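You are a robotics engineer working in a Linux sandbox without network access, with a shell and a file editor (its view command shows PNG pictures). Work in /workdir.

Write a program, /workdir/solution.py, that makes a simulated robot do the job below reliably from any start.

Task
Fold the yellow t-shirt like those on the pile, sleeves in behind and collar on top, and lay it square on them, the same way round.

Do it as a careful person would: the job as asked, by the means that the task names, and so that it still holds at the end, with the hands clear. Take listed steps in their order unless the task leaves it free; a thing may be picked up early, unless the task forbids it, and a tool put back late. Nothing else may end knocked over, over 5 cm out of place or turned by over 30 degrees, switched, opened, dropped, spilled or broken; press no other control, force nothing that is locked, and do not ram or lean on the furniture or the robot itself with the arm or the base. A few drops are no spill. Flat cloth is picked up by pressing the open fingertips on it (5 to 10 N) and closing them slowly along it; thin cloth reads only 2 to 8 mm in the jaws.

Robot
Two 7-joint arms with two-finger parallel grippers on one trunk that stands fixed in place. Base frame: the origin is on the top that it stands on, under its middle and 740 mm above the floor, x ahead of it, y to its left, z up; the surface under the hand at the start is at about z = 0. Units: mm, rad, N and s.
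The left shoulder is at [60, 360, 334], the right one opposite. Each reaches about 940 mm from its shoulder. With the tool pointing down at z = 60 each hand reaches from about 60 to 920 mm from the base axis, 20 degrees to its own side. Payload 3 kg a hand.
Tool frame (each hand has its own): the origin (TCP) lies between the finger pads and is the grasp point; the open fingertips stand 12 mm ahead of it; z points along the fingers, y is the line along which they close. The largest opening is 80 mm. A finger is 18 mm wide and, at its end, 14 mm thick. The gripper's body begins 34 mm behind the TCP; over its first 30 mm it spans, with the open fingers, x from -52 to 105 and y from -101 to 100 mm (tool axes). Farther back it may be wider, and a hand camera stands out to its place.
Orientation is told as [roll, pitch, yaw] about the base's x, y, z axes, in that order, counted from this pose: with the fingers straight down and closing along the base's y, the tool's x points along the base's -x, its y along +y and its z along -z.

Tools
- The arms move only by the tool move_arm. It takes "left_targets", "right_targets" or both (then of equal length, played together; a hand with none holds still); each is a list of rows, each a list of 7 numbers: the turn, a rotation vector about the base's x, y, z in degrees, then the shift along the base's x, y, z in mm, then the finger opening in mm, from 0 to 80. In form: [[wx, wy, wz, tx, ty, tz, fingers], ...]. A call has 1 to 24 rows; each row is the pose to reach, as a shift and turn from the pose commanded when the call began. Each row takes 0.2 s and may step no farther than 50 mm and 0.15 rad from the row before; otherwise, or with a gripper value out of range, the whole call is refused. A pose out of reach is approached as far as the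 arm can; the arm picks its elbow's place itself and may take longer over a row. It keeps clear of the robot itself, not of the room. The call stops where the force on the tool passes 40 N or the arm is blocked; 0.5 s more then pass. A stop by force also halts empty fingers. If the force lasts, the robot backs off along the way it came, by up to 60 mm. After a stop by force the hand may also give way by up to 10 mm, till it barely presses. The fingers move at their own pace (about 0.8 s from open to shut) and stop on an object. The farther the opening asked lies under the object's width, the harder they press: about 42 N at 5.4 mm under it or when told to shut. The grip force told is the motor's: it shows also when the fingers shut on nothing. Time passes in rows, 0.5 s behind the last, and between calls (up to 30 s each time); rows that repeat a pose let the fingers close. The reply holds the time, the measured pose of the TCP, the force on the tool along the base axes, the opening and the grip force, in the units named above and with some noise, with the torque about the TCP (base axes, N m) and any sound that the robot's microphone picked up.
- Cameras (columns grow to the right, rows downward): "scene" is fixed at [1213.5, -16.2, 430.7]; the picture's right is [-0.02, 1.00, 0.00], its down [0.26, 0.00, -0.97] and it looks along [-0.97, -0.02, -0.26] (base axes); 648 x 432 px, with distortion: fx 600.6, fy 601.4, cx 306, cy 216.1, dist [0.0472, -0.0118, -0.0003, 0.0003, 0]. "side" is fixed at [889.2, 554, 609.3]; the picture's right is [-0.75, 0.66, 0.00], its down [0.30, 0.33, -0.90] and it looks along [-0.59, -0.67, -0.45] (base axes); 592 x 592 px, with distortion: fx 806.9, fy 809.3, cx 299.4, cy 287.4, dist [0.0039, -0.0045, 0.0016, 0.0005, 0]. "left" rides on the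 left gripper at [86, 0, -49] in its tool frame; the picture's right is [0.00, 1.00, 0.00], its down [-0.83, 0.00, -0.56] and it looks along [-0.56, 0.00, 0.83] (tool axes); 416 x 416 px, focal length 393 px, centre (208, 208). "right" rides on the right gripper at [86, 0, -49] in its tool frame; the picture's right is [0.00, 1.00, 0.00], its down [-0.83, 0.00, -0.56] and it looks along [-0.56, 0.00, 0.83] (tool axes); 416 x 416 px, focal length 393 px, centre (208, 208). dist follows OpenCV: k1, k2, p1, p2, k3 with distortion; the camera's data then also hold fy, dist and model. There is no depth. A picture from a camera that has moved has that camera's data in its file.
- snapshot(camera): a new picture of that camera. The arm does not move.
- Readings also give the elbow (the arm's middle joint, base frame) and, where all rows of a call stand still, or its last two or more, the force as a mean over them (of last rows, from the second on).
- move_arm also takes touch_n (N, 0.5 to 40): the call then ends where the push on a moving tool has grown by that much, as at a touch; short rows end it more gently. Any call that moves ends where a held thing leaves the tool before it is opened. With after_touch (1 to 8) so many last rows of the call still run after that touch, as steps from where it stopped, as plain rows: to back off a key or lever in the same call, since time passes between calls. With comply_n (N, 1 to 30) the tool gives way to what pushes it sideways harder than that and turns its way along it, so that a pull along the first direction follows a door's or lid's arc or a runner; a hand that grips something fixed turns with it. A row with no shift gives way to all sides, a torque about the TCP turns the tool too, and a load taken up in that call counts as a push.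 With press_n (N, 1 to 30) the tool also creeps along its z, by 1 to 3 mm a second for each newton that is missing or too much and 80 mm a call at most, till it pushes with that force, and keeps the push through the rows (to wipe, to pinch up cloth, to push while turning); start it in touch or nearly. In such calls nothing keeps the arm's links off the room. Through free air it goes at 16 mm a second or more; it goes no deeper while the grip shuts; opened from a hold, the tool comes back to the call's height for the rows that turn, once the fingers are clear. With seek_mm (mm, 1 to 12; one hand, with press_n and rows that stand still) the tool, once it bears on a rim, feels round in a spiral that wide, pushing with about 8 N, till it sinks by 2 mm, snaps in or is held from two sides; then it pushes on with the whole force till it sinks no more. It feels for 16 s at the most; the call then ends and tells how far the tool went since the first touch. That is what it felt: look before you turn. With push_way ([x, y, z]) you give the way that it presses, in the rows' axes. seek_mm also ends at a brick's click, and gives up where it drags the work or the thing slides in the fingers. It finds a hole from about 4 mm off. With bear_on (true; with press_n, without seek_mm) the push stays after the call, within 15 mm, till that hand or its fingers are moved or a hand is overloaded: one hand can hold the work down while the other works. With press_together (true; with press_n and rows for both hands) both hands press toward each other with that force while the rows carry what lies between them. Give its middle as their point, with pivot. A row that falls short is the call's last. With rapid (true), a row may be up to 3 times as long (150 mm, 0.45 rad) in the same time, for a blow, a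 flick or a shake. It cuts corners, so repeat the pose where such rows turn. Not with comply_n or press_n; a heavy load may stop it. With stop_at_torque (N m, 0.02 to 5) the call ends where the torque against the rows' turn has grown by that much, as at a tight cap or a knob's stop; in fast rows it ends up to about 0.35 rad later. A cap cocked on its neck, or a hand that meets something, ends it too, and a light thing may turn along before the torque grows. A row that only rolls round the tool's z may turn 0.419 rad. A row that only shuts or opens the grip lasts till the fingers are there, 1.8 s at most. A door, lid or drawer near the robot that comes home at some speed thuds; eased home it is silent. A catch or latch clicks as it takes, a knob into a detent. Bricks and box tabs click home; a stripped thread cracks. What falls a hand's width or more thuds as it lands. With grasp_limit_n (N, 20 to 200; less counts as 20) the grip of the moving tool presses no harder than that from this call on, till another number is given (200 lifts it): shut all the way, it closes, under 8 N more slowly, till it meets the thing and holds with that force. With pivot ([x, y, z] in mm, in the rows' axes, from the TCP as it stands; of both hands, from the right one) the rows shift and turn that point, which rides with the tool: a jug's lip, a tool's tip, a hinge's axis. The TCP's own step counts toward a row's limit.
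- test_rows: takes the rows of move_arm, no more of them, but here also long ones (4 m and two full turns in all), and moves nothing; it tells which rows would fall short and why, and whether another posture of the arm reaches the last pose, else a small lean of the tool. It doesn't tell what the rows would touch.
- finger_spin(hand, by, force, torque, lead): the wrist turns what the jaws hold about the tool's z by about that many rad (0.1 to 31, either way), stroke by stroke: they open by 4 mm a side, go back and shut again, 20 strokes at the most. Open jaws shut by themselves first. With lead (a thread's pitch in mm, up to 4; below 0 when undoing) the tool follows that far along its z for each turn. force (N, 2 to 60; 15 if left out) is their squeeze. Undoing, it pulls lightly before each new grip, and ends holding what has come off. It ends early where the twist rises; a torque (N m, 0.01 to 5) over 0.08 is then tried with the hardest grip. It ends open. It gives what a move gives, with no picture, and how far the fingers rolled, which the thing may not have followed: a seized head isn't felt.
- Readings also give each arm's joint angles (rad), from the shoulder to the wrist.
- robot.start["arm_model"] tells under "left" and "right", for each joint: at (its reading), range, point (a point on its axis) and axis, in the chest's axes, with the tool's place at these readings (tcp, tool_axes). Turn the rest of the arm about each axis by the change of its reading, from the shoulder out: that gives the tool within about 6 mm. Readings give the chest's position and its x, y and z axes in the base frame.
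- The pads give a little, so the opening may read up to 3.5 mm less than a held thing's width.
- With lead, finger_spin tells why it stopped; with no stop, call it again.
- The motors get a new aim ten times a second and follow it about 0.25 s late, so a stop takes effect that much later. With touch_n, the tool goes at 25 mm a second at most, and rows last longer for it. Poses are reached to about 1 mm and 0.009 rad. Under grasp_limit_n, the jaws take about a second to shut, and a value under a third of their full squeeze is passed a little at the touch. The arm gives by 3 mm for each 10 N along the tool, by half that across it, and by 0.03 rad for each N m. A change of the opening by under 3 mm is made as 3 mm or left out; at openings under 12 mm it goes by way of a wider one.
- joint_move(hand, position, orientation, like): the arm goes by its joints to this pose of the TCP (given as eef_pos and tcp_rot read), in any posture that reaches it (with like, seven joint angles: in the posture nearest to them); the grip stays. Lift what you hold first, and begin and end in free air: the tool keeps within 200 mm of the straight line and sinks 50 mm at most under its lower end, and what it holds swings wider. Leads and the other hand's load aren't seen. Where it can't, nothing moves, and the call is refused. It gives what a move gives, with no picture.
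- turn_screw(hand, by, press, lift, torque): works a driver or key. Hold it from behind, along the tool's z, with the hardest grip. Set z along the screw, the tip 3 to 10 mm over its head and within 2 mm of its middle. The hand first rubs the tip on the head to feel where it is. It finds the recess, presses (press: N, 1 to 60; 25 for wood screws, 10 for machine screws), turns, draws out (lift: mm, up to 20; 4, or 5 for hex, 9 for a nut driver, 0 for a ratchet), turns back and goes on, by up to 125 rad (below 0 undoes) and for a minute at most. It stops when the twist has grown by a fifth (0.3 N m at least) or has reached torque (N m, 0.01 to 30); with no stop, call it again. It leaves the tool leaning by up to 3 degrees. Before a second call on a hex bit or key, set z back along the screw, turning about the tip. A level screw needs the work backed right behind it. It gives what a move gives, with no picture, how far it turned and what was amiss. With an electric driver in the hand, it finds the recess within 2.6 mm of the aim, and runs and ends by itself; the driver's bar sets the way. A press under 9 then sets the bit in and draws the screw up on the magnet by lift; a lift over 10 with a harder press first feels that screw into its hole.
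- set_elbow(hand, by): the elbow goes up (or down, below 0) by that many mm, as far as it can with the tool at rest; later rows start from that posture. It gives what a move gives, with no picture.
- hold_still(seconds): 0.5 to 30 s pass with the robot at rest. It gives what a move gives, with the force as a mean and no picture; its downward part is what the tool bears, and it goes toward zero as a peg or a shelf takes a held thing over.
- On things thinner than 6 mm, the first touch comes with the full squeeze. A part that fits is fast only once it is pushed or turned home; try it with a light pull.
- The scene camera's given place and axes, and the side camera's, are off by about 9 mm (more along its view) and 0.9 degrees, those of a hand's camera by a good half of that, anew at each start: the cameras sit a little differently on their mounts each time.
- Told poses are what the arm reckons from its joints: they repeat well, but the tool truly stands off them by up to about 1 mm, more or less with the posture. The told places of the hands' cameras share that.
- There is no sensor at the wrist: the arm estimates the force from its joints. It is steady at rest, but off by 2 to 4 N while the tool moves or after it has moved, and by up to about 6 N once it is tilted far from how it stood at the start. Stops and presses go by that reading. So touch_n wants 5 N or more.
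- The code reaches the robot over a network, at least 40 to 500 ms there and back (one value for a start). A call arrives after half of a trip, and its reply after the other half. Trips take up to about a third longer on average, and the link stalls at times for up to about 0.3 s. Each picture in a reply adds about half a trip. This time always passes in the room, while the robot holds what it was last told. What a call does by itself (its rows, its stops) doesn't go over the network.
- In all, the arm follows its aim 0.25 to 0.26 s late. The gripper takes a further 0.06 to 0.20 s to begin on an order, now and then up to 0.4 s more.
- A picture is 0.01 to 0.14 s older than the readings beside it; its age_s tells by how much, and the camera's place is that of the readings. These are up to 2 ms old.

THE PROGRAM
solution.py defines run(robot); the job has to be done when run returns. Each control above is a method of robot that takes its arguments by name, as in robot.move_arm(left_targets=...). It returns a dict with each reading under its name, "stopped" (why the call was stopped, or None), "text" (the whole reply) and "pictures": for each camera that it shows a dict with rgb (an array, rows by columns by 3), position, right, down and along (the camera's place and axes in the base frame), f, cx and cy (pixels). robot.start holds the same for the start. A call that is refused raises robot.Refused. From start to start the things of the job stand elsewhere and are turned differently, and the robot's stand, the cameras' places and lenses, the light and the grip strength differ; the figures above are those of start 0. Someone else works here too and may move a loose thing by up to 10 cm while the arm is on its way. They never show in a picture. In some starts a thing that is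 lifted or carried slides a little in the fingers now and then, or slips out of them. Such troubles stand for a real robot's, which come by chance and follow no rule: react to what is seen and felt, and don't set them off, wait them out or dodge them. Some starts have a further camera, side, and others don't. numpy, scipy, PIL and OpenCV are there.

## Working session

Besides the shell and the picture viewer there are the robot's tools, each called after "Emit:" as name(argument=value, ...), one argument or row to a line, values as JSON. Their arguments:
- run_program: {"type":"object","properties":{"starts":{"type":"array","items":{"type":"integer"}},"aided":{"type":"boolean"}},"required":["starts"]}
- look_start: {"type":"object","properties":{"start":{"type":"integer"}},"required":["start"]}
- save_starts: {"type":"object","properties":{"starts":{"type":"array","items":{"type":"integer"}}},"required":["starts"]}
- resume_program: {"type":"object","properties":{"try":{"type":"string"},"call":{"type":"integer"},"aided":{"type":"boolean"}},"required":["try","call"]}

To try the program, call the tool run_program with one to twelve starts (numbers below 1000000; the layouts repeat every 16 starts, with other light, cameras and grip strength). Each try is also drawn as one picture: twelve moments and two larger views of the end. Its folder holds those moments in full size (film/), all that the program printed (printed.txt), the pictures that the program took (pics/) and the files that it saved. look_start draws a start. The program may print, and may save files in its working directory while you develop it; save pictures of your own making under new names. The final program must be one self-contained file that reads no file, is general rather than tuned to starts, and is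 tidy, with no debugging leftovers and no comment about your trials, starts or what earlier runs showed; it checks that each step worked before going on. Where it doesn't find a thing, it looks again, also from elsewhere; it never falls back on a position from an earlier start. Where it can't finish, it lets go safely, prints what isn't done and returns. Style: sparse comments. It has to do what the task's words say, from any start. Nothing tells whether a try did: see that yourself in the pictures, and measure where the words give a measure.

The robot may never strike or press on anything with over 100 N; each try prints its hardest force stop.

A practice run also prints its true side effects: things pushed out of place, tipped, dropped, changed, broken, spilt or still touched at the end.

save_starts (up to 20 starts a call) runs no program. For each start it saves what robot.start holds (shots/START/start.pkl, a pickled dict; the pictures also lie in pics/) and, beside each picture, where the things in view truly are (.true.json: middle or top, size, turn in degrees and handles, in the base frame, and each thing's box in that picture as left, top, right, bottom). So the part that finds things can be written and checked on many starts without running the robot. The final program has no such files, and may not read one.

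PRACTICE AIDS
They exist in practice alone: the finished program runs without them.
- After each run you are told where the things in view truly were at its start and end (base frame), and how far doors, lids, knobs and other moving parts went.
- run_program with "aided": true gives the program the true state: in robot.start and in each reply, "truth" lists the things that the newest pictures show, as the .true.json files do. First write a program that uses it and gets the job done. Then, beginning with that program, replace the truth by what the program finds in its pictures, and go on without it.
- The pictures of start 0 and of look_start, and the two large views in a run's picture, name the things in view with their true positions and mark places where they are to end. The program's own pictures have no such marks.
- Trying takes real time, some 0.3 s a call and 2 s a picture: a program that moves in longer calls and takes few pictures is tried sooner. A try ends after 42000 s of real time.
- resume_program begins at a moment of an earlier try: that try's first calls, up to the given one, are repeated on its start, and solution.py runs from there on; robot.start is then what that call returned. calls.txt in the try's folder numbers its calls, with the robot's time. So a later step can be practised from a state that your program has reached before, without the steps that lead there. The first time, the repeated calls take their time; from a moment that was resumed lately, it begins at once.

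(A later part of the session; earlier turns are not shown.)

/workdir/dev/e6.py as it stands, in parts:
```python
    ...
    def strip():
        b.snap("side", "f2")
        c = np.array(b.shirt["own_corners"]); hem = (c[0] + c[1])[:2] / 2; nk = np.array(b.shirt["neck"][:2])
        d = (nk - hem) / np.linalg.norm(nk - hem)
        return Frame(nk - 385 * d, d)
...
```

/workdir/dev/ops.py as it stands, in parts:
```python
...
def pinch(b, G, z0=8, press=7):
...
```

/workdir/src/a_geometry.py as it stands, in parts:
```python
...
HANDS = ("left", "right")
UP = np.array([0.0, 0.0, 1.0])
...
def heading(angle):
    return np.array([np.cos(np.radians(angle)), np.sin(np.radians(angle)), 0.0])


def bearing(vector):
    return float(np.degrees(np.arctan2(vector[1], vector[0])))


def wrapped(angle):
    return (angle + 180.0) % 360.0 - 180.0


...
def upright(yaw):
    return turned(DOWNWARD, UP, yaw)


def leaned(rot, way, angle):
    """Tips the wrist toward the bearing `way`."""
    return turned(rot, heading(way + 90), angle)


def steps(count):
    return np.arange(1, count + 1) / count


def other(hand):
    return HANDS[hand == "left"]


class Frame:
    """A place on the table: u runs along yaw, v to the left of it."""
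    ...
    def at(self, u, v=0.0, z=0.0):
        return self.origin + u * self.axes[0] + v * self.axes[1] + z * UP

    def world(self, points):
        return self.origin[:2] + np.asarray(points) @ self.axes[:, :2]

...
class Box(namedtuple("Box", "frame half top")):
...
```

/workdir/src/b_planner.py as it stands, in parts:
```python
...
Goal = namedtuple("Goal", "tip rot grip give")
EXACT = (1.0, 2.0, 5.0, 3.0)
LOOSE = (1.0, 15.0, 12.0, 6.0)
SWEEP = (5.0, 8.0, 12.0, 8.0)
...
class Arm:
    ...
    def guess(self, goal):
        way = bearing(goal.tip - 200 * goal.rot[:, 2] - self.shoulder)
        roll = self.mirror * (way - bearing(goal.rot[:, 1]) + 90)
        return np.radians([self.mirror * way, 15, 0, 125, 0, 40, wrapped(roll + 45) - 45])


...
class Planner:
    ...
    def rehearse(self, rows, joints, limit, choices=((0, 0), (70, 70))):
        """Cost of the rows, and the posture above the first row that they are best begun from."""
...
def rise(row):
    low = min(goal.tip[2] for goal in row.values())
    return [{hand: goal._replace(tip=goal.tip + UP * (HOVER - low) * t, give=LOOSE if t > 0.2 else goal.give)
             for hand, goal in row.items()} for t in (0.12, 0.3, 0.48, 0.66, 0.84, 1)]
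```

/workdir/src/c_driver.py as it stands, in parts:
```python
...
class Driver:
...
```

View /workdir/view/a.png

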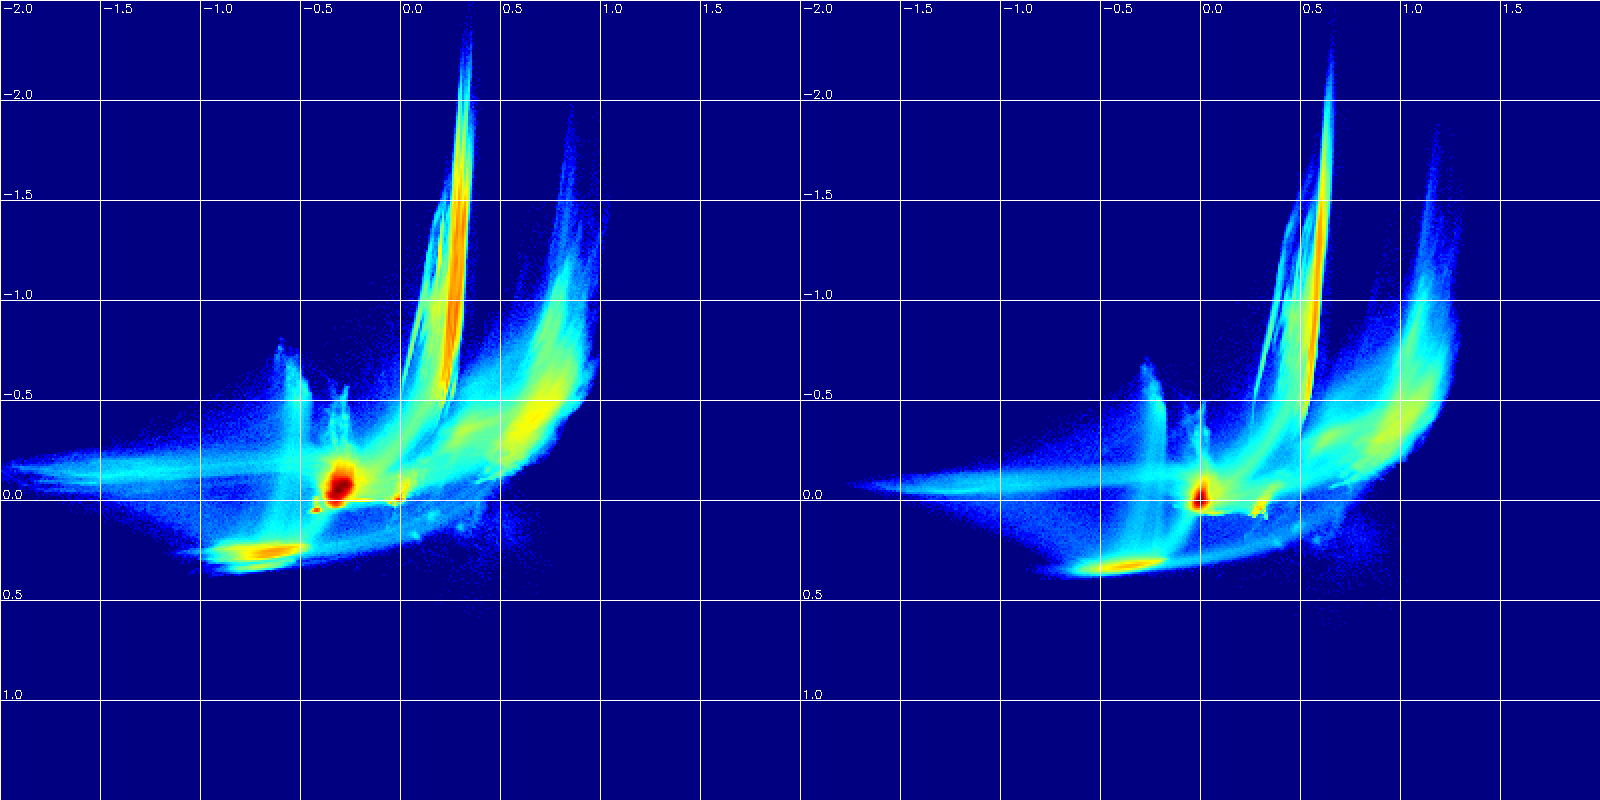

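```bash
cd /workdir && cat > src/d_vision.py <<'E'


# Seeing

# the flat shirt, from the middle of its hem: u toward the collar, v across
HALF_OUTLINE = [(0, 150), (234, 150), (217, 188), (298, 238), (308, 230), (362, 127), (390, 58), (401, 50), (389, 28)]
OUTLINE = np.array(HALF_OUTLINE + [(385, 0)] + [(u, -v) for u, v in HALF_OUTLINE[::-1]], float)
CAMERA_PLACE = np.array([86.0, 0.0, -49.0])
CAMERA_TILT = 34.3
CAMERA_DOUBT = np.array([0.009, 0.009, 0.009, 4.0, 4.0, 7.0])
PILE_TOP = 41.0


def outline_distance(polygon, points):
    """Signed distance of points from a polygon, negative inside."""
    edge = np.roll(polygon, -1, axis=0) - polygon
    offset = points[:, None] - polygon
    part = np.clip((offset * edge).sum(-1) / ((edge ** 2).sum(-1) + 1e-9), 0, 1)
    distance = np.linalg.norm(offset - part[..., None] * edge, axis=-1).min(1)
    crossed = (offset[..., 1] < 0) != (offset[..., 1] < edge[:, 1])
    crossed &= (offset[..., 0] * edge[:, 1] - offset[..., 1] * edge[:, 0]) * edge[:, 1] < 0
    return np.where(crossed.sum(1) % 2, -distance, distance)


def opened(mask, size):
    return cv2.morphologyEx(mask.astype(np.uint8), cv2.MORPH_OPEN, np.ones((size, size), np.uint8))


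class View:
    """A hand camera's picture, sorted by its colours as they stand against the table's."""

    def __init__(self, picture, opening, error):
        self.picture, self.error = picture, error
        rgb = cv2.GaussianBlur(picture["rgb"].astype(np.float32), (0, 0), 0.9) + 4
        red, blue = np.log(rgb[..., 0] / rgb[..., 1]) + 0.3, np.log(rgb[..., 2] / rgb[..., 1]) + 0.05
        table = (np.abs(red) < 0.2) & (np.abs(blue) < 0.17)
        if table.mean() > 0.03:
            red, blue = red - np.median(red[table]), blue - np.median(blue[table])
        row, column = np.indices(red.shape)
        free = (row < 0.77 * len(row)) | (np.abs(column - picture["cx"]) < 2.4 * opening - 70)
        self.inner = cv2.erode(free.astype(np.uint8), np.ones((5, 5), np.uint8), borderValue=0)
        self.floor = opened(free & (red > 0.8), 7)
        self.yellow = opened(free & (red > 0.15) & (red < 0.75) & (blue < -0.28), 3)
        self.yellow[cv2.dilate(self.floor, np.ones((9, 9), np.uint8)) > 0] = 0
        self.blue = opened(free & (blue > 0.19) & (red < 0.15), 3)
        self.green = opened(free & ((red < -0.65) & (blue < 0.08) | (red < -0.14) & (blue < -0.25)), 3)

    def ground(self, pixels, z, error=None):
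        picture, error = self.picture, self.error if error is None else error
        axes = np.array([picture["right"], picture["down"], picture["along"]], float)
        rays = np.c_[(pixels + 0.5 - (picture["cx"], picture["cy"])) / picture["f"], np.ones(len(pixels))]
        rays = rays @ Rotation.from_rotvec(error[:3]).as_matrix() @ axes
        origin = np.array(picture["position"], float) + error[3:] @ axes
        return (origin + rays * (z - origin[2]) / np.minimum(rays[:, 2:], -0.05))[:, :2]

    def points(self, mask, z, step=1):
        return self.ground(np.argwhere(mask[::step, ::step])[:, ::-1] * step, z)

    def rim(self, mask):
        """Edge pixels of the largest patch, and whether all of the patch is in sight."""
        contours = cv2.findContours(mask, cv2.RETR_EXTERNAL, cv2.CHAIN_APPROX_NONE)[0]
        largest = max(contours, key=cv2.contourArea, default=None)
        if largest is None or cv2.contourArea(largest) < 600:
            return np.zeros((0, 2)), False
        pixels = largest[:, 0]
        real = self.inner[pixels[:, 1], pixels[:, 0]] > 0
        return pixels[real].astype(float), real.mean() > 0.99


def fit_outline(polygon, points, guess):
    """Places the polygon on the points; gives its frame and the points' usual distance from it."""
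    points = points[::len(points) // 200 + 1]
    fit = least_squares(lambda x: outline_distance(polygon, Frame(x, x[2]).local(points)),
                        [*guess.origin[:2], guess.yaw], loss="soft_l1", f_scale=2.0, max_nfev=40)
    return Frame(fit.x, wrapped(fit.x[2])), np.percentile(np.abs(fit.fun), 80)


def middle_of(polygon):
    moments = cv2.moments(polygon.astype(np.float32))
    return np.array([moments["m10"], moments["m01"]]) / moments["m00"]


def find_flat(points):
    guesses = [Frame(middle_of(points) - Frame((0, 0), yaw).world(middle_of(OUTLINE)), yaw) for yaw in range(0, 360, 10)]
    guesses.sort(key=lambda frame: np.abs(outline_distance(OUTLINE, frame.local(points[::8]))).mean())
    return min((fit_outline(OUTLINE, points, guess) for guess in guesses[:3]), key=lambda found: found[1])


def calibrate(views, shirt):
    """The error in a camera's mounting that makes its views of the flat shirt agree."""
    rims = [view.rim(view.yellow)[0][::7] for view in views]

    def faults(x):
        points = np.vstack([view.ground(rim, 2, x[3:] * CAMERA_DOUBT) for view, rim in zip(views, rims)])
        return np.r_[outline_distance(OUTLINE, Frame(x, x[2]).local(points)) / 2, x[3:]]

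    fit = least_squares(faults, [*shirt.origin[:2], shirt.yaw] + [0] * 6, loss="soft_l1", max_nfev=40)
    return fit.x[3:] * CAMERA_DOUBT, np.percentile(np.abs(fit.fun), 80) * 2


def boxed(points, yaw):
    """The smallest box round the points, with the side that points most nearly along yaw as u."""
    centre, _, angle = cv2.minAreaRect(points.astype(np.float32))
    frame = Frame(centre, wrapped(yaw + (angle - yaw + 45) % 90 - 45))
    return Box(frame, np.abs(frame.local(points)).max(0), 0.0)


def find_folded(view, mask, z):
    """The box of a folded shirt; its print lies toward the end away from the collar."""
    pixels, whole = view.rim(mask | view.green)
    if not whole:
        return None
    hull = cv2.convexHull(view.ground(pixels, z).astype(np.float32))[:, 0].astype(float)
    green = view.points(view.green, z)
    green = green[outline_distance(hull, green) < 0]
    if len(green) < 30:
        return None
    return boxed(hull, bearing(middle_of(hull) - green.mean(0)))._replace(top=z)


def find_table(floor, seed):
    """The largest box round the seed that takes in no floor."""
    best = None
    for yaw in range(0, 90, 2):
        local = Frame(seed, yaw).local(floor)
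        sides, reach = np.c_[local, -local], np.full(4, 100.0)
        for _ in range(80):
            for step in 10 * np.eye(4):
                if (sides < reach + step).all(1).sum() < 3:
                    reach += step
        half = (reach[:2] + reach[2:]) / 2
        if best is None or half.prod() > best.half.prod():
            best = Box(Frame(Frame(seed, yaw).world(half - reach[2:]), yaw), half, 0.0)
    return best
E
cat > dev/v1.py <<'E'
import pickle,sys,time
exec("".join(open(f'/workdir/src/{n}.py').read() for n in ('a_geometry','b_planner','c_driver','d_vision')))
res=[]
for s in range(16):
    v,tr,tr2=pickle.load(open(f'/workdir/data/v{s}.pkl','rb'))
    sh=[t for t in tr if 'yellow' in t['name']][0]; c=np.array(sh['own_corners'])[:,:2]; o=(c[0]+c[1])/2
    T=Frame(o,bearing(np.array(sh['neck'][:2])-o))
    pt=sorted([t for t in tr2 if 'folded' in t['name']],key=lambda t:-t['centre'][2])[0]
    err=np.zeros(6)
    V=[View(x[6],80,err) for x in v]
    t=time.time()
    px,whole=V[5].rim(V[5].yellow)
    F,m=find_flat(V[5].ground(px,2))
    raw=T.local(F.at(200))-(200,0)
    e,m2=calibrate(V[4:7],F); err[:]=e
    line=f"{s} whole {[int(w.rim(w.yellow)[1]) for w in V[4:7]]} raw {np.round(raw,1)} {wrapped(F.yaw-T.yaw):.1f} m {m:.1f} {m2:.1f} e {np.round(e/CAMERA_DOUBT,1)}"
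    F,m=fit_outline(OUTLINE,V[5].ground(px,2),F)
    line+=f" cal {np.round(T.local(F.at(200))-(200,0),1)} {wrapped(F.yaw-T.yaw):.1f}"
    for w in V[4:7]: res.append(F.local(w.ground(w.rim(w.yellow)[0],2)))
    Pt=Frame(pt['centre'],pt['yaw']+90)
    for w in V[7:9]:
        b=find_folded(w,w.blue,33)
        line+=" | none" if b is None else f" | {np.round(Pt.local(b.frame.origin),0)} {wrapped(b.frame.yaw-Pt.yaw):.1f} {np.round(2*b.half)}"
    t1=time.time()
    fl=np.vstack([w.points(w.floor,0,8) for w in V[:7]])
    tb=find_table(fl,F.at(200))
    print(line); print('     table',np.round(tb.frame.origin),tb.frame.yaw,2*tb.half,len(fl),f"{t1-t:.1f} {time.time()-t1:.1f}")
P=np.vstack(res); im=np.full((880,1040,3),255,np.uint8)
for u,vv in P: im[int(np.clip(850-2*u,0,879)),int(np.clip(520-2*vv,0,1039))]=(0,0,0)
cv2.polylines(im,[np.int32(np.c_[520-2*OUTLINE[:,1],850-2*OUTLINE[:,0]])],True,(0,0,255))
cv2.imwrite('/workdir/view/a.png',im)
E
python3 dev/v1.py
```

```text
0 whole [1, 1, 1] raw [0.5 2.7] -0.2 m 2.4 1.2 e [-0.9 -0.6  0.7 -1.2  0.3  0.6] cal [-0.8 -1.2] 0.2 | [ 0. -3.] 1.0 [185. 171.] | [ 3. -3.] 1.0 [184. 170.]
     table [-9. 77.  0.] 54.0 [ 790. 1160.] 1540 0.1 0.4
1 whole [1, 1, 1] raw [0.8 2.1] -0.2 m 2.2 1.2 e [ 0.  -0.8  0.6 -0.4 -0.7 -0.6] cal [-1.2 -1.1] 0.1 | [-1. -2.] 0.2 [186. 171.] | [ 1. -2.] 0.2 [186. 171.]
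     table [80. 30.  0.] 0.0 [1180.  790.] 1840 0.1 0.5
2 whole [0, 1, 1] raw [5.4 6. ] 0.1 m 5.0 1.4 e [-1.1 -0.7 -0.2 -1.1 -0.9  1.7] cal [-2.4 -0.2] 0.0 | [-2. -1.] 1.0 [185. 171.] | [-2. -3.] 0.4 [185. 170.]
     table [-20.  81.   0.] 54.0 [ 780. 1170.] 1213 0.1 0.3
3 whole [1, 0, 1] raw [-4.1  2.5] -0.1 m 1.3 1.0 e [-0.7 -0.1  0.3 -0.8  0.3  0.2] cal [-2.4 -1.1] -0.0 | [0. 0.] -0.1 [186. 171.] | [-2. -1.] -0.2 [186. 169.]
     table [ 66. 107.   0.] 40.0 [ 600. 1360.] 1344 0.1 0.4
4 whole [0, 1, 1] raw [  1.4 -11.9] 0.0 m 3.3 1.1 e [ 0.6 -1.  -0.3  0.2  1.5 -1.2] cal [-1.9 -1.7] -0.1 | [-3. -3.] 0.6 [186. 172.] | none
     table [109.  46.   0.] 0.0 [1210.  760.] 1401 0.1 0.4
5 whole [1, 1, 1] raw [ 7.5 -0.8] 0.3 m 1.5 1.2 e [ 0.2 -1.5 -0.2  0.1 -0.5  0.2] cal [-1.1  0.1] 0.2 | [-1. -1.] 1.1 [186. 171.] | [ 2. -1.] 1.0 [184. 169.]
     table [ 118. -122.    0.] 0.0 [1200. 1200.] 1449 0.1 0.4
6 whole [1, 1, 1] raw [-1.7 -5. ] -0.3 m 1.5 1.1 e [ 1.3 -0.5 -0.1 -0.1 -0.7  0.2] cal [-3.3 -0. ] -0.3 | [-3. -1.] 0.4 [186. 171.] | [-1. -1.] 0.3 [185. 170.]
     table [118. 117.   0.] 0.0 [1190.  800.] 1488 0.1 0.4
7 whole [1, 1, 1] raw [-10.8  -2.7] -0.4 m 2.8 1.2 e [ 0.3  0.2  0.7 -1.7 -0.   0.9] cal [-2.7 -0.1] -0.1 | [-2. -2.] 1.2 [185. 171.] | none
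     table [75. 94.  0.] 0.0 [1260.  830.] 1390 0.1 0.4
8 whole [1, 0, 0] raw [ 3.7 -0.4] -0.4 m 6.5 1.2 e [ 0.3 -0.8  0.5 -0.2 -0.8  2.1] cal [-1.1 -2.1] -0.1 | [ 2. -1.] 0.3 [185. 170.] | [-1. -0.] -0.8 [186. 169.]
     table [54. 91.  0.] 42.0 [ 570. 1300.] 1443 0.1 0.4
9 whole [1, 0, 1] raw [-0.4  4.7] 0.6 m 1.4 1.3 e [-0.1 -0.8 -1.  -0.7 -1.3 -0.2] cal [-0.9 -0.9] 0.1 | [ 0. -0.] -0.0 [186. 170.] | [-2.  1.] -0.5 [186. 169.]
     table [  70. -180.    0.] 88.0 [ 750. 1300.] 1420 0.1 0.4
10 whole [1, 1, 1] raw [1.2 6.8] -0.2 m 3.0 1.3 e [-0.7 -0.9 -0.4 -1.4 -0.8  0.9] cal [-1.9  0.8] -0.3 | [-2. -2.] 0.1 [186. 171.] | [-0. -1.] 0.3 [185. 170.]
     table [  63. -201.    0.] 2.0 [1190. 1190.] 1729 0.1 0.5
11 whole [1, 1, 1] raw [-0.1 -3.3] 0.1 m 5.5 1.4 e [-0.1 -0.5  1.5 -0.7  1.4  1.9] cal [-0.5  2.3] 0.9 | [ 0. -4.] 1.5 [185. 171.] | none
     table [ 1. 92.  0.] 0.0 [1220.  840.] 1917 0.1 0.5
12 whole [1, 1, 1] raw [-5.8 -2.9] 0.2 m 1.8 1.2 e [ 0.7 -0.5 -0.3 -1.4 -0.3  0.4] cal [-2.6 -0.1] 0.1 | [-2. -2.] -0.2 [187. 171.] | none
     table [-1. 82.  0.] 0.0 [1220.  870.] 1920 0.1 0.5
13 whole [1, 1, 1] raw [-2.  -4.8] 0.2 m 2.3 1.3 e [ 0.8 -0.8 -0.4 -0.9 -0.2 -0.7] cal [-2.7 -1.8] -0.0 | [-1. -3.] -0.1 [186. 171.] | none
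     table [ 91. -26.   0.] 0.0 [1260. 1200.] 1259 0.1 0.4
14 whole [0, 1, 1] raw [-2.2  2.8] 0.1 m 1.2 1.2 e [ 0.4 -0.5  0.1 -0.3 -1.4 -0.1] cal [-2.2 -1.2] 0.1 | [-2. -1.] 0.7 [186. 171.] | [-1. -2.] 0.2 [185. 171.]
     table [ 94. 108.   0.] 0.0 [1240.  820.] 1309 0.1 0.4
15 whole [0, 1, 1] raw [3.5 6.7] 0.4 m 2.5 1.2 e [-0.6 -0.9 -0.6 -0.7 -1.4  0.7] cal [-2.2  0.3] 0.1 | [-1. -1.] 0.1 [185. 171.] | [ 0. -2.] -0.4 [185. 170.]
     table [  35. -284.    0.] 0.0 [1230. 1440.] 1515 0.1 0.4
```

View /workdir/view/a.png

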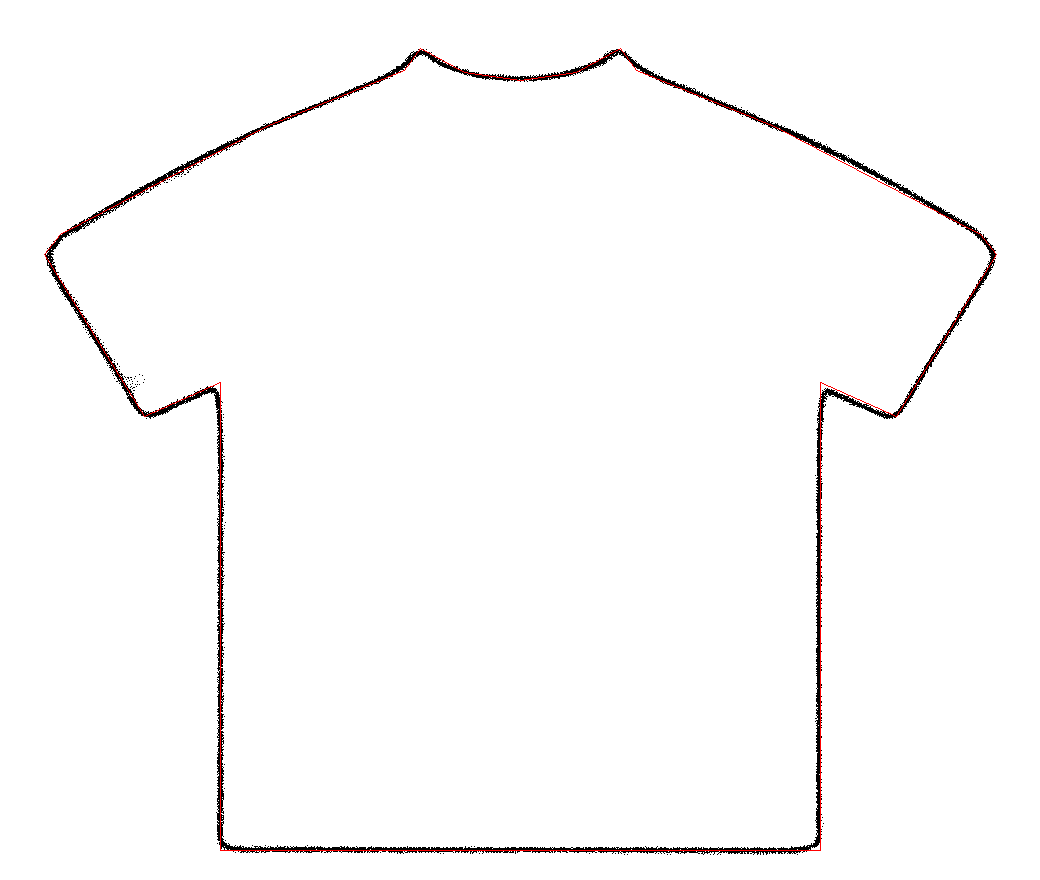

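```bash
cd /workdir && python3 - <<'E'
import re
p='src/d_vision.py'; s=open(p).read()
s=s.replace('''        self.floor = opened(free & (red > 0.8), 7)
''','''        self.table = opened(free & (np.abs(red) < 0.12) & (np.abs(blue) < 0.12), 7)
        self.floor = opened(free & (red > 0.8), 7)
''')
i=s.index('def find_table')
s=s[:i]+'''def find_table(top, floor, seed):
    """The box round the seed that takes in the most of the top and no floor."""
    boxes = []
    for yaw in np.arange(0, 90, 1.5):
        frame = Frame(seed, yaw)
        sides, reach = np.c_[frame.local(floor), -frame.local(floor)], np.full(4, 100.0)
        for step in np.tile(10 * np.eye(4), (90, 1)):
            if (sides < reach + step).all(1).sum() < 3:
                reach += step
        half = (reach[:2] + reach[2:]) / 2
        boxes.append(Box(Frame(frame.world(half - reach[2:]), yaw), half, 0.0))
    return max(boxes, key=lambda box: (box.distance(top) < 0).sum())
'''
open(p,'w').write(s)
p='dev/v1.py'; s=open(p).read()
s=s.replace("tb=find_table(fl,F.at(200))","tp=np.vstack([w.points(w.table,0,8) for w in V[:7]]); tb=find_table(tp,fl,F.at(200)); tabs[s]=(tb,F,Pt); im=np.full((400,480,3),255,np.uint8); pix=lambda p:np.int32(np.c_[240-p[:,1]/4,300-p[:,0]/4]); [cv2.circle(im,tuple(map(int,q)),1,col,-1) for pts,col in ((tp,(160,160,0)),(fl,(0,0,255))) for q in pix(pts)]; cv2.polylines(im,[pix(tb.frame.world(tb.half*np.array([(1,1),(1,-1),(-1,-1),(-1,1)]))),pix(F.world(OUTLINE)),pix(Pt.world(np.array([(100,90),(130,0),(100,-90),(-100,-90),(-100,90)])))],True,(0,0,0),1); ims.append(im)")
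s=s.replace("res=[]","res=[]; ims=[]; tabs={}").replace("print(line); ","")
s=s[:s.index("P=np.vstack")]+"cv2.imwrite('/workdir/view/a.png',np.vstack([np.hstack(ims[i:i+4]) for i in range(0,16,4)])); print(pt)\npickle.dump({s:[(t.frame.origin,t.frame.yaw,t.half),(F.origin,F.yaw),(P.origin,P.yaw)] for s,(t,F,P) in tabs.items()},open('/workdir/data/layouts.pkl','wb'))\n"
open(p,'w').write(s)
E
python3 dev/v1.py
```

```text
     table [161.  15.   0.] 42.0 [770. 870.] 1540 0.1 0.7
     table [30. 30.  0.] 0.0 [1280.  790.] 1840 0.1 0.8
     table [143.  22.   0.] 45.0 [790. 830.] 1213 0.1 0.6
     table [ 325. -173.    0.] 88.5 [790. 790.] 1344 0.1 0.6
     table [59. 46.  0.] 0.0 [1310.  760.] 1401 0.1 0.6
     table [  68. -122.    0.] 0.0 [1300. 1200.] 1449 0.1 0.6
     table [ 68. 117.   0.] 0.0 [1290.  800.] 1488 0.1 0.7
     table [25. 94.  0.] 0.0 [1360.  830.] 1390 0.1 0.6
     table [ 326. -188.    0.] 88.5 [730. 780.] 1443 0.1 0.6
     table [   3. -141.    0.] 84.0 [ 740. 1380.] 1420 0.1 0.6
     table [  15. -350.    0.] 1.5 [1290. 1490.] 1729 0.1 0.7
     table [-49.  92.   0.] 0.0 [1320.  840.] 1917 0.1 0.8
     table [-51.  82.   0.] 0.0 [1320.  870.] 1920 0.1 0.8
     table [ 41. -26.   0.] 0.0 [1360. 1200.] 1259 0.1 0.6
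     table [ 44. 108.   0.] 0.0 [1340.  820.] 1309 0.1 0.6
     table [ -15. -334.    0.] 0.0 [1330. 1540.] 1515 0.1 0.7
{'name': 'folded t-shirt', 'centre': [344.0, -564.0, 30.0], 'size': [180.0, 199.0, 20.0], 'yaw': -50.0, 'tilt': 0, 'foot_top_z': [20.0, 41.0]}
```

View /workdir/view/a.png

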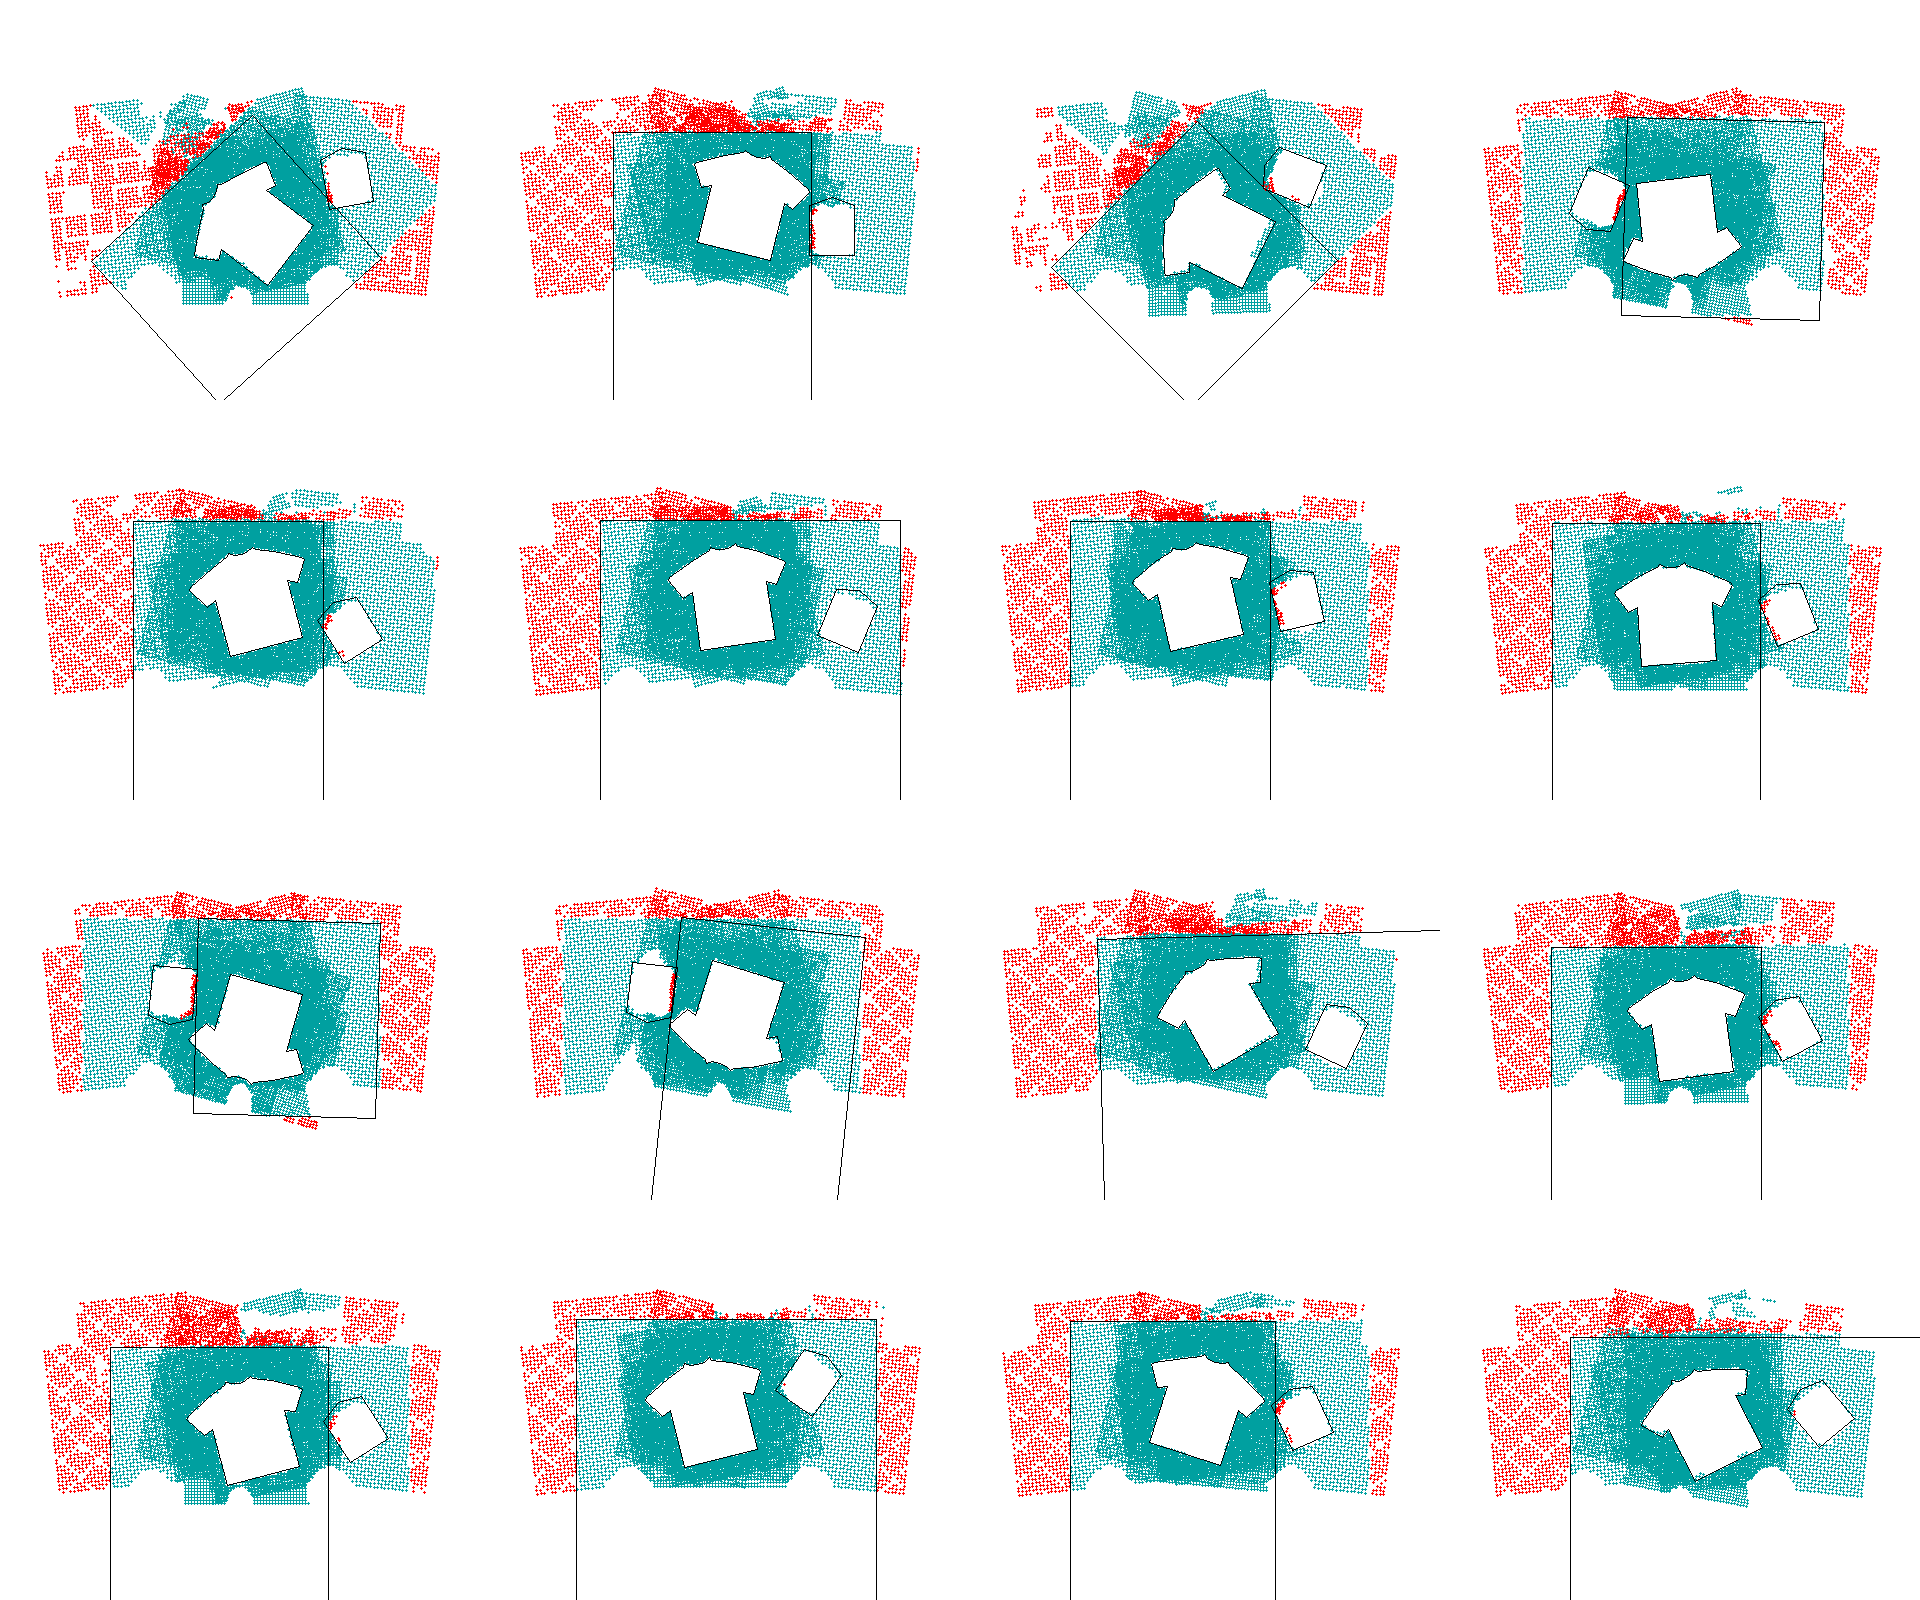

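```bash
cd /workdir && sed -i 's/tb=find_table(tp,fl,F.at(200));/fl=fl[(np.linalg.norm(fl-Pt.origin[:2],axis=1)>160)\&(np.linalg.norm(fl,axis=1)>100)]; tb=find_table(tp,fl,F.at(200));/' dev/v1.py && python3 dev/v1.py && python3 -c "
import cv2
im=cv2.imread('view/a.png'); cv2.imwrite('view/a.png',cv2.resize(im,None,fx=.6,fy=.6,interpolation=cv2.INTER_AREA))"
```

```text
     table [ 278. -113.    0.] 45.0 [ 790. 1190.] 1523 0.1 0.6
     table [  30. -180.    0.] 0.0 [1280. 1210.] 1813 0.1 0.8
     table [ 277. -112.    0.] 45.0 [ 790. 1210.] 1194 0.1 0.5
     table [329.  23.   0.] 0.0 [ 790. 1200.] 1308 0.1 0.6
     table [  59. -179.    0.] 0.0 [1310. 1210.] 1382 0.1 0.6
     table [  68. -122.    0.] 0.0 [1300. 1200.] 1449 0.1 0.6
     table [ 68. -78.   0.] 0.0 [1290. 1190.] 1459 0.1 0.6
     table [ 28. -90.   0.] 1.5 [1360. 1180.] 1368 0.1 0.6
     table [325.  34.   0.] 0.0 [ 790. 1190.] 1398 0.1 0.6
     table [24. 31.  0.] 0.0 [1400. 1190.] 1382 0.1 0.6
     table [  15. -350.    0.] 1.5 [1290. 1490.] 1729 0.1 0.7
     table [-47. -91.   0.] 1.5 [1320. 1190.] 1893 0.1 0.8
     table [-51. -78.   0.] 0.0 [1320. 1190.] 1908 0.1 0.8
     table [ 41. -26.   0.] 0.0 [1360. 1200.] 1258 0.1 0.6
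     table [ 44. -82.   0.] 0.0 [1340. 1200.] 1284 0.1 0.6
     table [ -15. -334.    0.] 0.0 [1330. 1540.] 1513 0.1 0.6
{'name': 'folded t-shirt', 'centre': [344.0, -564.0, 30.0], 'size': [180.0, 199.0, 20.0], 'yaw': -50.0, 'tilt': 0, 'foot_top_z': [20.0, 41.0]}
```

View /workdir/view/a.png

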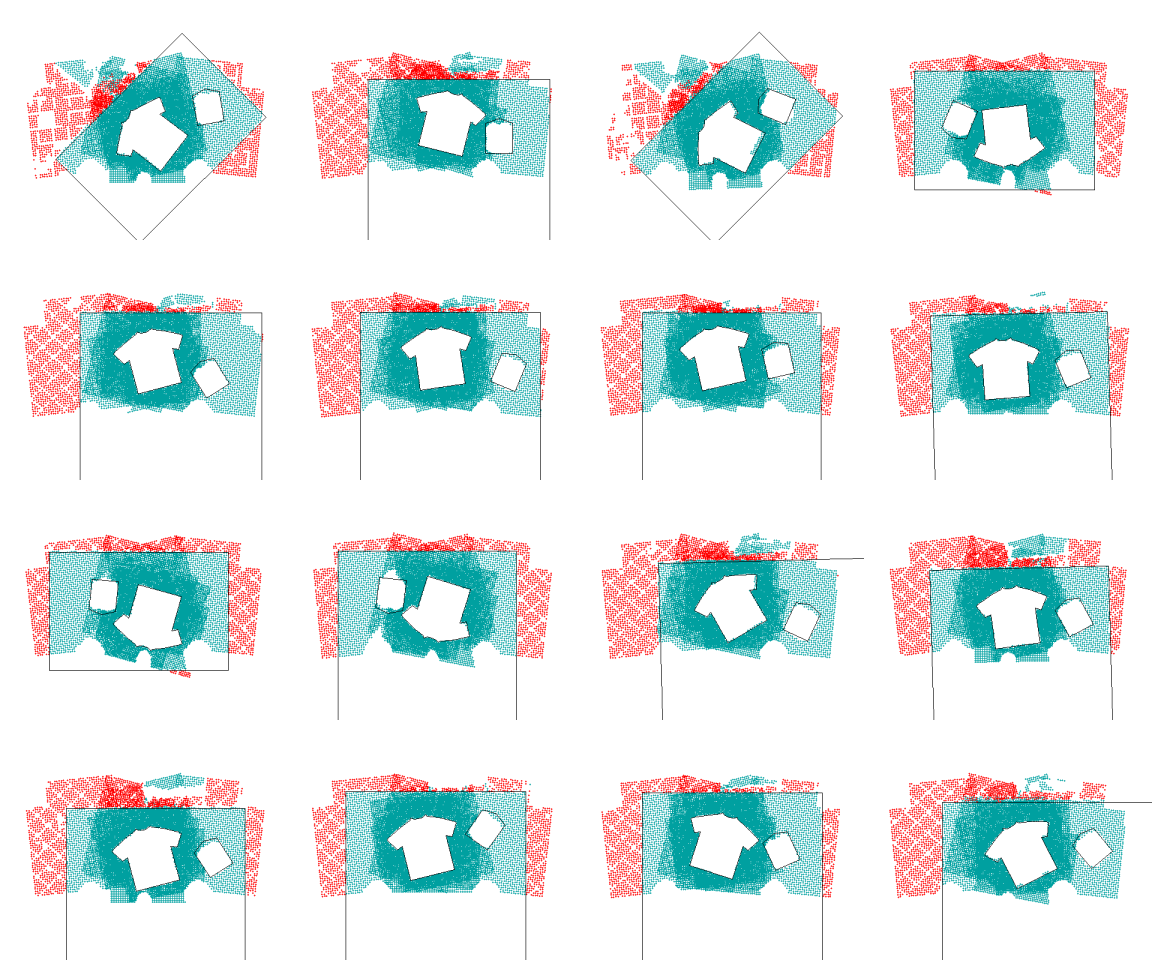

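```bash
cd /workdir && cat > src/e_moves.py <<'E'


# The moves, as rows of goals

# edge: a point on the cloth's edge; normal: the bearing out of it; side: where the camera stands out
Hold = namedtuple("Hold", "edge normal side apart")
# depth: the inner finger's distance from the edge; roll, curl: the lean as the fingers start and go on closing
Nip = namedtuple("Nip", "width depth roll curl start press least")
Transfer = namedtuple("Transfer", "nip pinch carry release")
SIDE_NIP = Nip(30, 20, 3, 0, 6, 7, 1.0)
END_NIP = Nip(38, 26, 3, 3, 9, 8, 1.0)
PACKET_NIP = Nip(62, 46, 7, 8, 16, 8, 6.0)
CREASE = 90.0
END_HOLD = 72.0
# after opening: distance swept on, change of height, part of the lean that is left, part of the opening
SWEEP_OFF = ((6, 0, 0.7, 0.6), (14, -2, 0.35, 1), (22, -4, 0, 1), (34, -4, 0, 1), (46, -4, 0, 1), (58, -4, 0, 1),
             (66, 10, 0, 1))


def stance(hold, tip, lean, grip, give):
    rot = leaned(upright(hold.normal - 90 * hold.side), hold.normal, lean)
    return Goal(tip, leaned(rot, hold.normal + 90 * hold.side, hold.apart), grip, give)


def gripped(hold, nip, part=1.0):
    """Where the fingertips' middle is as they close; the inner finger stays in its place."""
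    return hold.edge - heading(hold.normal) * (nip.depth - nip.width / 2 * (1 - part) - 2.5 * part)


def pinch_rows(holds, nip):
    return [{hand: stance(hold, gripped(hold, nip, t) + UP * nip.start, nip.roll + nip.curl * t * t,
                          nip.width * (1 - t), EXACT) for hand, hold in holds.items()}
            for t in (0, *steps(int((nip.width - 2) / 4.5)), 1)]


def fold(holds, nip, crease, height, leans, count):
    """Lays the held edge over the line through crease's origin along its u axis."""
    carry, release = [{} for _ in range(count)], [{} for _ in SWEEP_OFF]
    for hand, hold in holds.items():
        u, v = crease.local(gripped(hold, nip))
        swing = -2 * wrapped(hold.normal - crease.yaw - 90 * np.sign(v))
        for row, t in zip(carry, steps(count)):
            tip = crease.at(u, v * np.cos(np.pi * t), 3 + 0.82 * abs(v) * np.sin(np.pi * t) + (height - 3) * t)
            now = hold._replace(normal=hold.normal + swing * t)
            row[hand] = stance(now, tip, (nip.roll + nip.curl) * (1 - t) - leans[hand] * t, 0, LOOSE)
        for row, (along, lift, lean, grip) in zip(release, SWEEP_OFF):
            lift *= (height - 11) / 7 if lift < 0 else 1
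            row[hand] = stance(now, tip - heading(now.normal) * along + UP * lift, -leans[hand] * lean, 30 * grip, SWEEP)
    return Transfer(nip, pinch_rows(holds, nip), carry, release)


def side_folds(shirt, sign):
    """The ways to fold the side with that sign of v, held by its hem corner and its cuff."""
    crease = Frame(shirt.at(0, sign * CREASE), shirt.yaw)
    for (hem, cuff), sides in itertools.product((HANDS, HANDS[::-1]), itertools.product((1, -1), repeat=2)):
        holds = {hem: Hold(shirt.at(28, sign * 150), shirt.yaw + sign * 90, sides[0], 0),
                 cuff: Hold(shirt.at(278, sign * 225), shirt.yaw + sign * 121.7, sides[1], 0)}
        yield fold(holds, SIDE_NIP, crease, 18, {hem: 10, cuff: 20}, 12)


def end_holds(end, apart):
    """Both hands side by side on the edge through end's origin, their cameras turned away from each other."""
    left = 1 if end.axes[1, 1] > 0 else -1
    return {hand: Hold(end.at(0, side * END_HOLD), end.yaw, side, apart) for hand, side in zip(HANDS, (left, -left))}


def half_folds(strip):
    crease = Frame(strip.at(202), strip.yaw + 90)
    yield fold(end_holds(Frame(strip.at(384), strip.yaw), 6), END_NIP, crease, 25, dict.fromkeys(HANDS, 20), 20)


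def key_rows(transfer):
    return [transfer.pinch[0], transfer.pinch[-1], *transfer.carry[1::2], *transfer.release[::3],
            *rise(transfer.release[-1])[1::2]]
E
cat > dev/off.py <<'E'
import pickle,sys,time,glob
exec("".join(open(f).read() for f in sorted(glob.glob('/workdir/src/*.py'))))
L=pickle.load(open('/workdir/data/layouts.pkl','rb'))
class FakeRobot:
    def __init__(s,n): s.start=pickle.load(open(f'/workdir/shots/{n}/start.pkl','rb'))
def load(n):
    d=Driver(FakeRobot(n)); (to,ty,th),(fo,fy),(po,py)=L[n]
    d.planner.table=Box(Frame(to,ty),th,0); d.planner.pile=Box(Frame(po,py),np.array([100,90.]),41.)
    return d,Frame(fo,fy),Frame(po,py)
def best(d,ways,limit=60):
    b=(np.inf,None)
    for i,w in enumerate(ways):
        c,q=d.planner.rehearse(key_rows(w),d.rest,limit)
        if c<limit: limit,b=c,(round(float(c),1),i)
    return b
E
cat > dev/p1.py <<'E'
exec(open('/workdir/dev/off.py').read())
from multiprocessing import Pool
def f(n):
    d,F,P=load(n); t=time.time()
    return n,best(d,side_folds(F,1)),best(d,side_folds(F,-1)),best(d,half_folds(F)),round(time.time()-t,1)
with Pool(8) as p:
    for r in p.map(f,range(16)): print(*r)
E
nproc; OMP_NUM_THREADS=1 python3 dev/p1.py
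```

```text
2
0 (inf, None) (7.3, 0) (inf, None) 19.0
1 (0.2, 2) (0.7, 1) (7.1, 0) 18.1
2 (inf, None) (6.2, 6) (inf, None) 21.9
3 (0.7, 4) (0.7, 3) (inf, None) 18.6
4 (0.3, 6) (0.9, 1) (7.5, 0) 17.0
5 (0.2, 7) (0.4, 1) (2.4, 0) 17.5
6 (0.4, 6) (0.9, 1) (3.4, 0) 15.0
7 (1.8, 6) (1.3, 0) (13.5, 0) 30.9
8 (12.7, 6) (1.6, 1) (inf, None) 12.1
9 (0.3, 6) (0.7, 7) (inf, None) 14.3
10 (6.7, 6) (1.5, 0) (inf, None) 15.4
11 (15.8, 6) (6.9, 0) (inf, None) 17.8
12 (42.2, 3) (6.3, 0) (inf, None) 14.6
13 (1.7, 6) (0.7, 0) (12.4, 0) 17.2
14 (0.7, 5) (1.6, 4) (16.0, 0) 13.3
15 (49.3, 6) (2.4, 0) (38.4, 0) 9.0
```

```bash
cd /workdir && cat > dev/p2.py <<'E'
exec(open('/workdir/dev/off.py').read())
from multiprocessing import Pool
def f(a):
    yaw,y=a
    d,F,P=load(6); d.planner.pile=None; d.planner.table=None
    out=[]
    for x in range(330,560,30):
        F=Frame(np.array([x,y,0])-200*heading(yaw),yaw)
        out.append(best(d,half_folds(F),99)[0])
    return yaw,y,out
with Pool(2) as p:
    print(list(range(330,560,30)))
    for r in p.map(f,[(yaw,y) for yaw in (0,20,45,70,180,160,135) for y in (-100,0,100)]): print(*r)
E
time OMP_NUM_THREADS=1 python3 dev/p2.py
```

```text
[330, 360, 390, 420, 450, 480, 510, 540]
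0 -100 [52.1, 97.6, 28.1, 5.4, 3.4, 2.0, 1.8, 1.9]
0 0 [14.7, 8.2, 1.9, 1.8, 1.9, 10.3, 5.5, 5.5]
0 100 [52.1, 97.4, 28.4, 5.4, 3.3, 2.0, 1.8, 1.9]
20 -100 [38.5, 24.0, inf, 45.2, 4.4, 2.3, 2.0, 0.8]
20 0 [37.6, 20.8, 8.5, 1.6, 2.6, 1.3, 1.4, 1.4]
20 100 [18.4, 23.5, 8.2, 5.6, 1.8, 2.1, 5.1, 6.2]
45 -100 [inf, inf, 74.4, 1.8, 2.1, 1.3, 1.3, 1.0]
45 0 [22.7, 7.0, 7.8, 3.1, 2.2, 1.5, 1.1, 1.2]
45 100 [11.7, 32.4, 1.1, 4.1, 0.6, 5.4, 30.1, 82.0]
70 -100 [inf, 3.0, inf, 2.5, 3.1, 1.8, 1.2, 1.0]
70 0 [inf, inf, inf, 74.6, inf, 0.5, inf, 5.1]
70 100 [79.6, 4.9, 2.0, 2.0, 4.1, 19.0, 51.8, inf]
180 -100 [inf, inf, inf, inf, inf, inf, 68.4, 3.4]
180 0 [inf, inf, inf, inf, inf, inf, inf, 0.3]
180 100 [inf, inf, inf, inf, inf, inf, 55.8, 3.4]
160 -100 [inf, inf, inf, inf, 10.2, inf, inf, inf]
160 0 [inf, inf, 7.8, inf, 3.6, inf, inf, 0.7]
160 100 [inf, 53.7, 17.9, 19.6, 4.3, 4.7, 2.5, 0.6]
135 -100 [28.2, 5.0, 3.0, 4.2, 1.9, 3.0, 7.3, 15.7]
135 0 [24.8, 7.3, 1.7, 1.9, 2.1, 2.3, 1.0, 1.5]
135 100 [89.4, 14.7, 4.3, 2.8, 4.3, 1.4, 1.3, 0.8]
real	0m35.434s
user	1m1.374s
sys	0m0.884s
```

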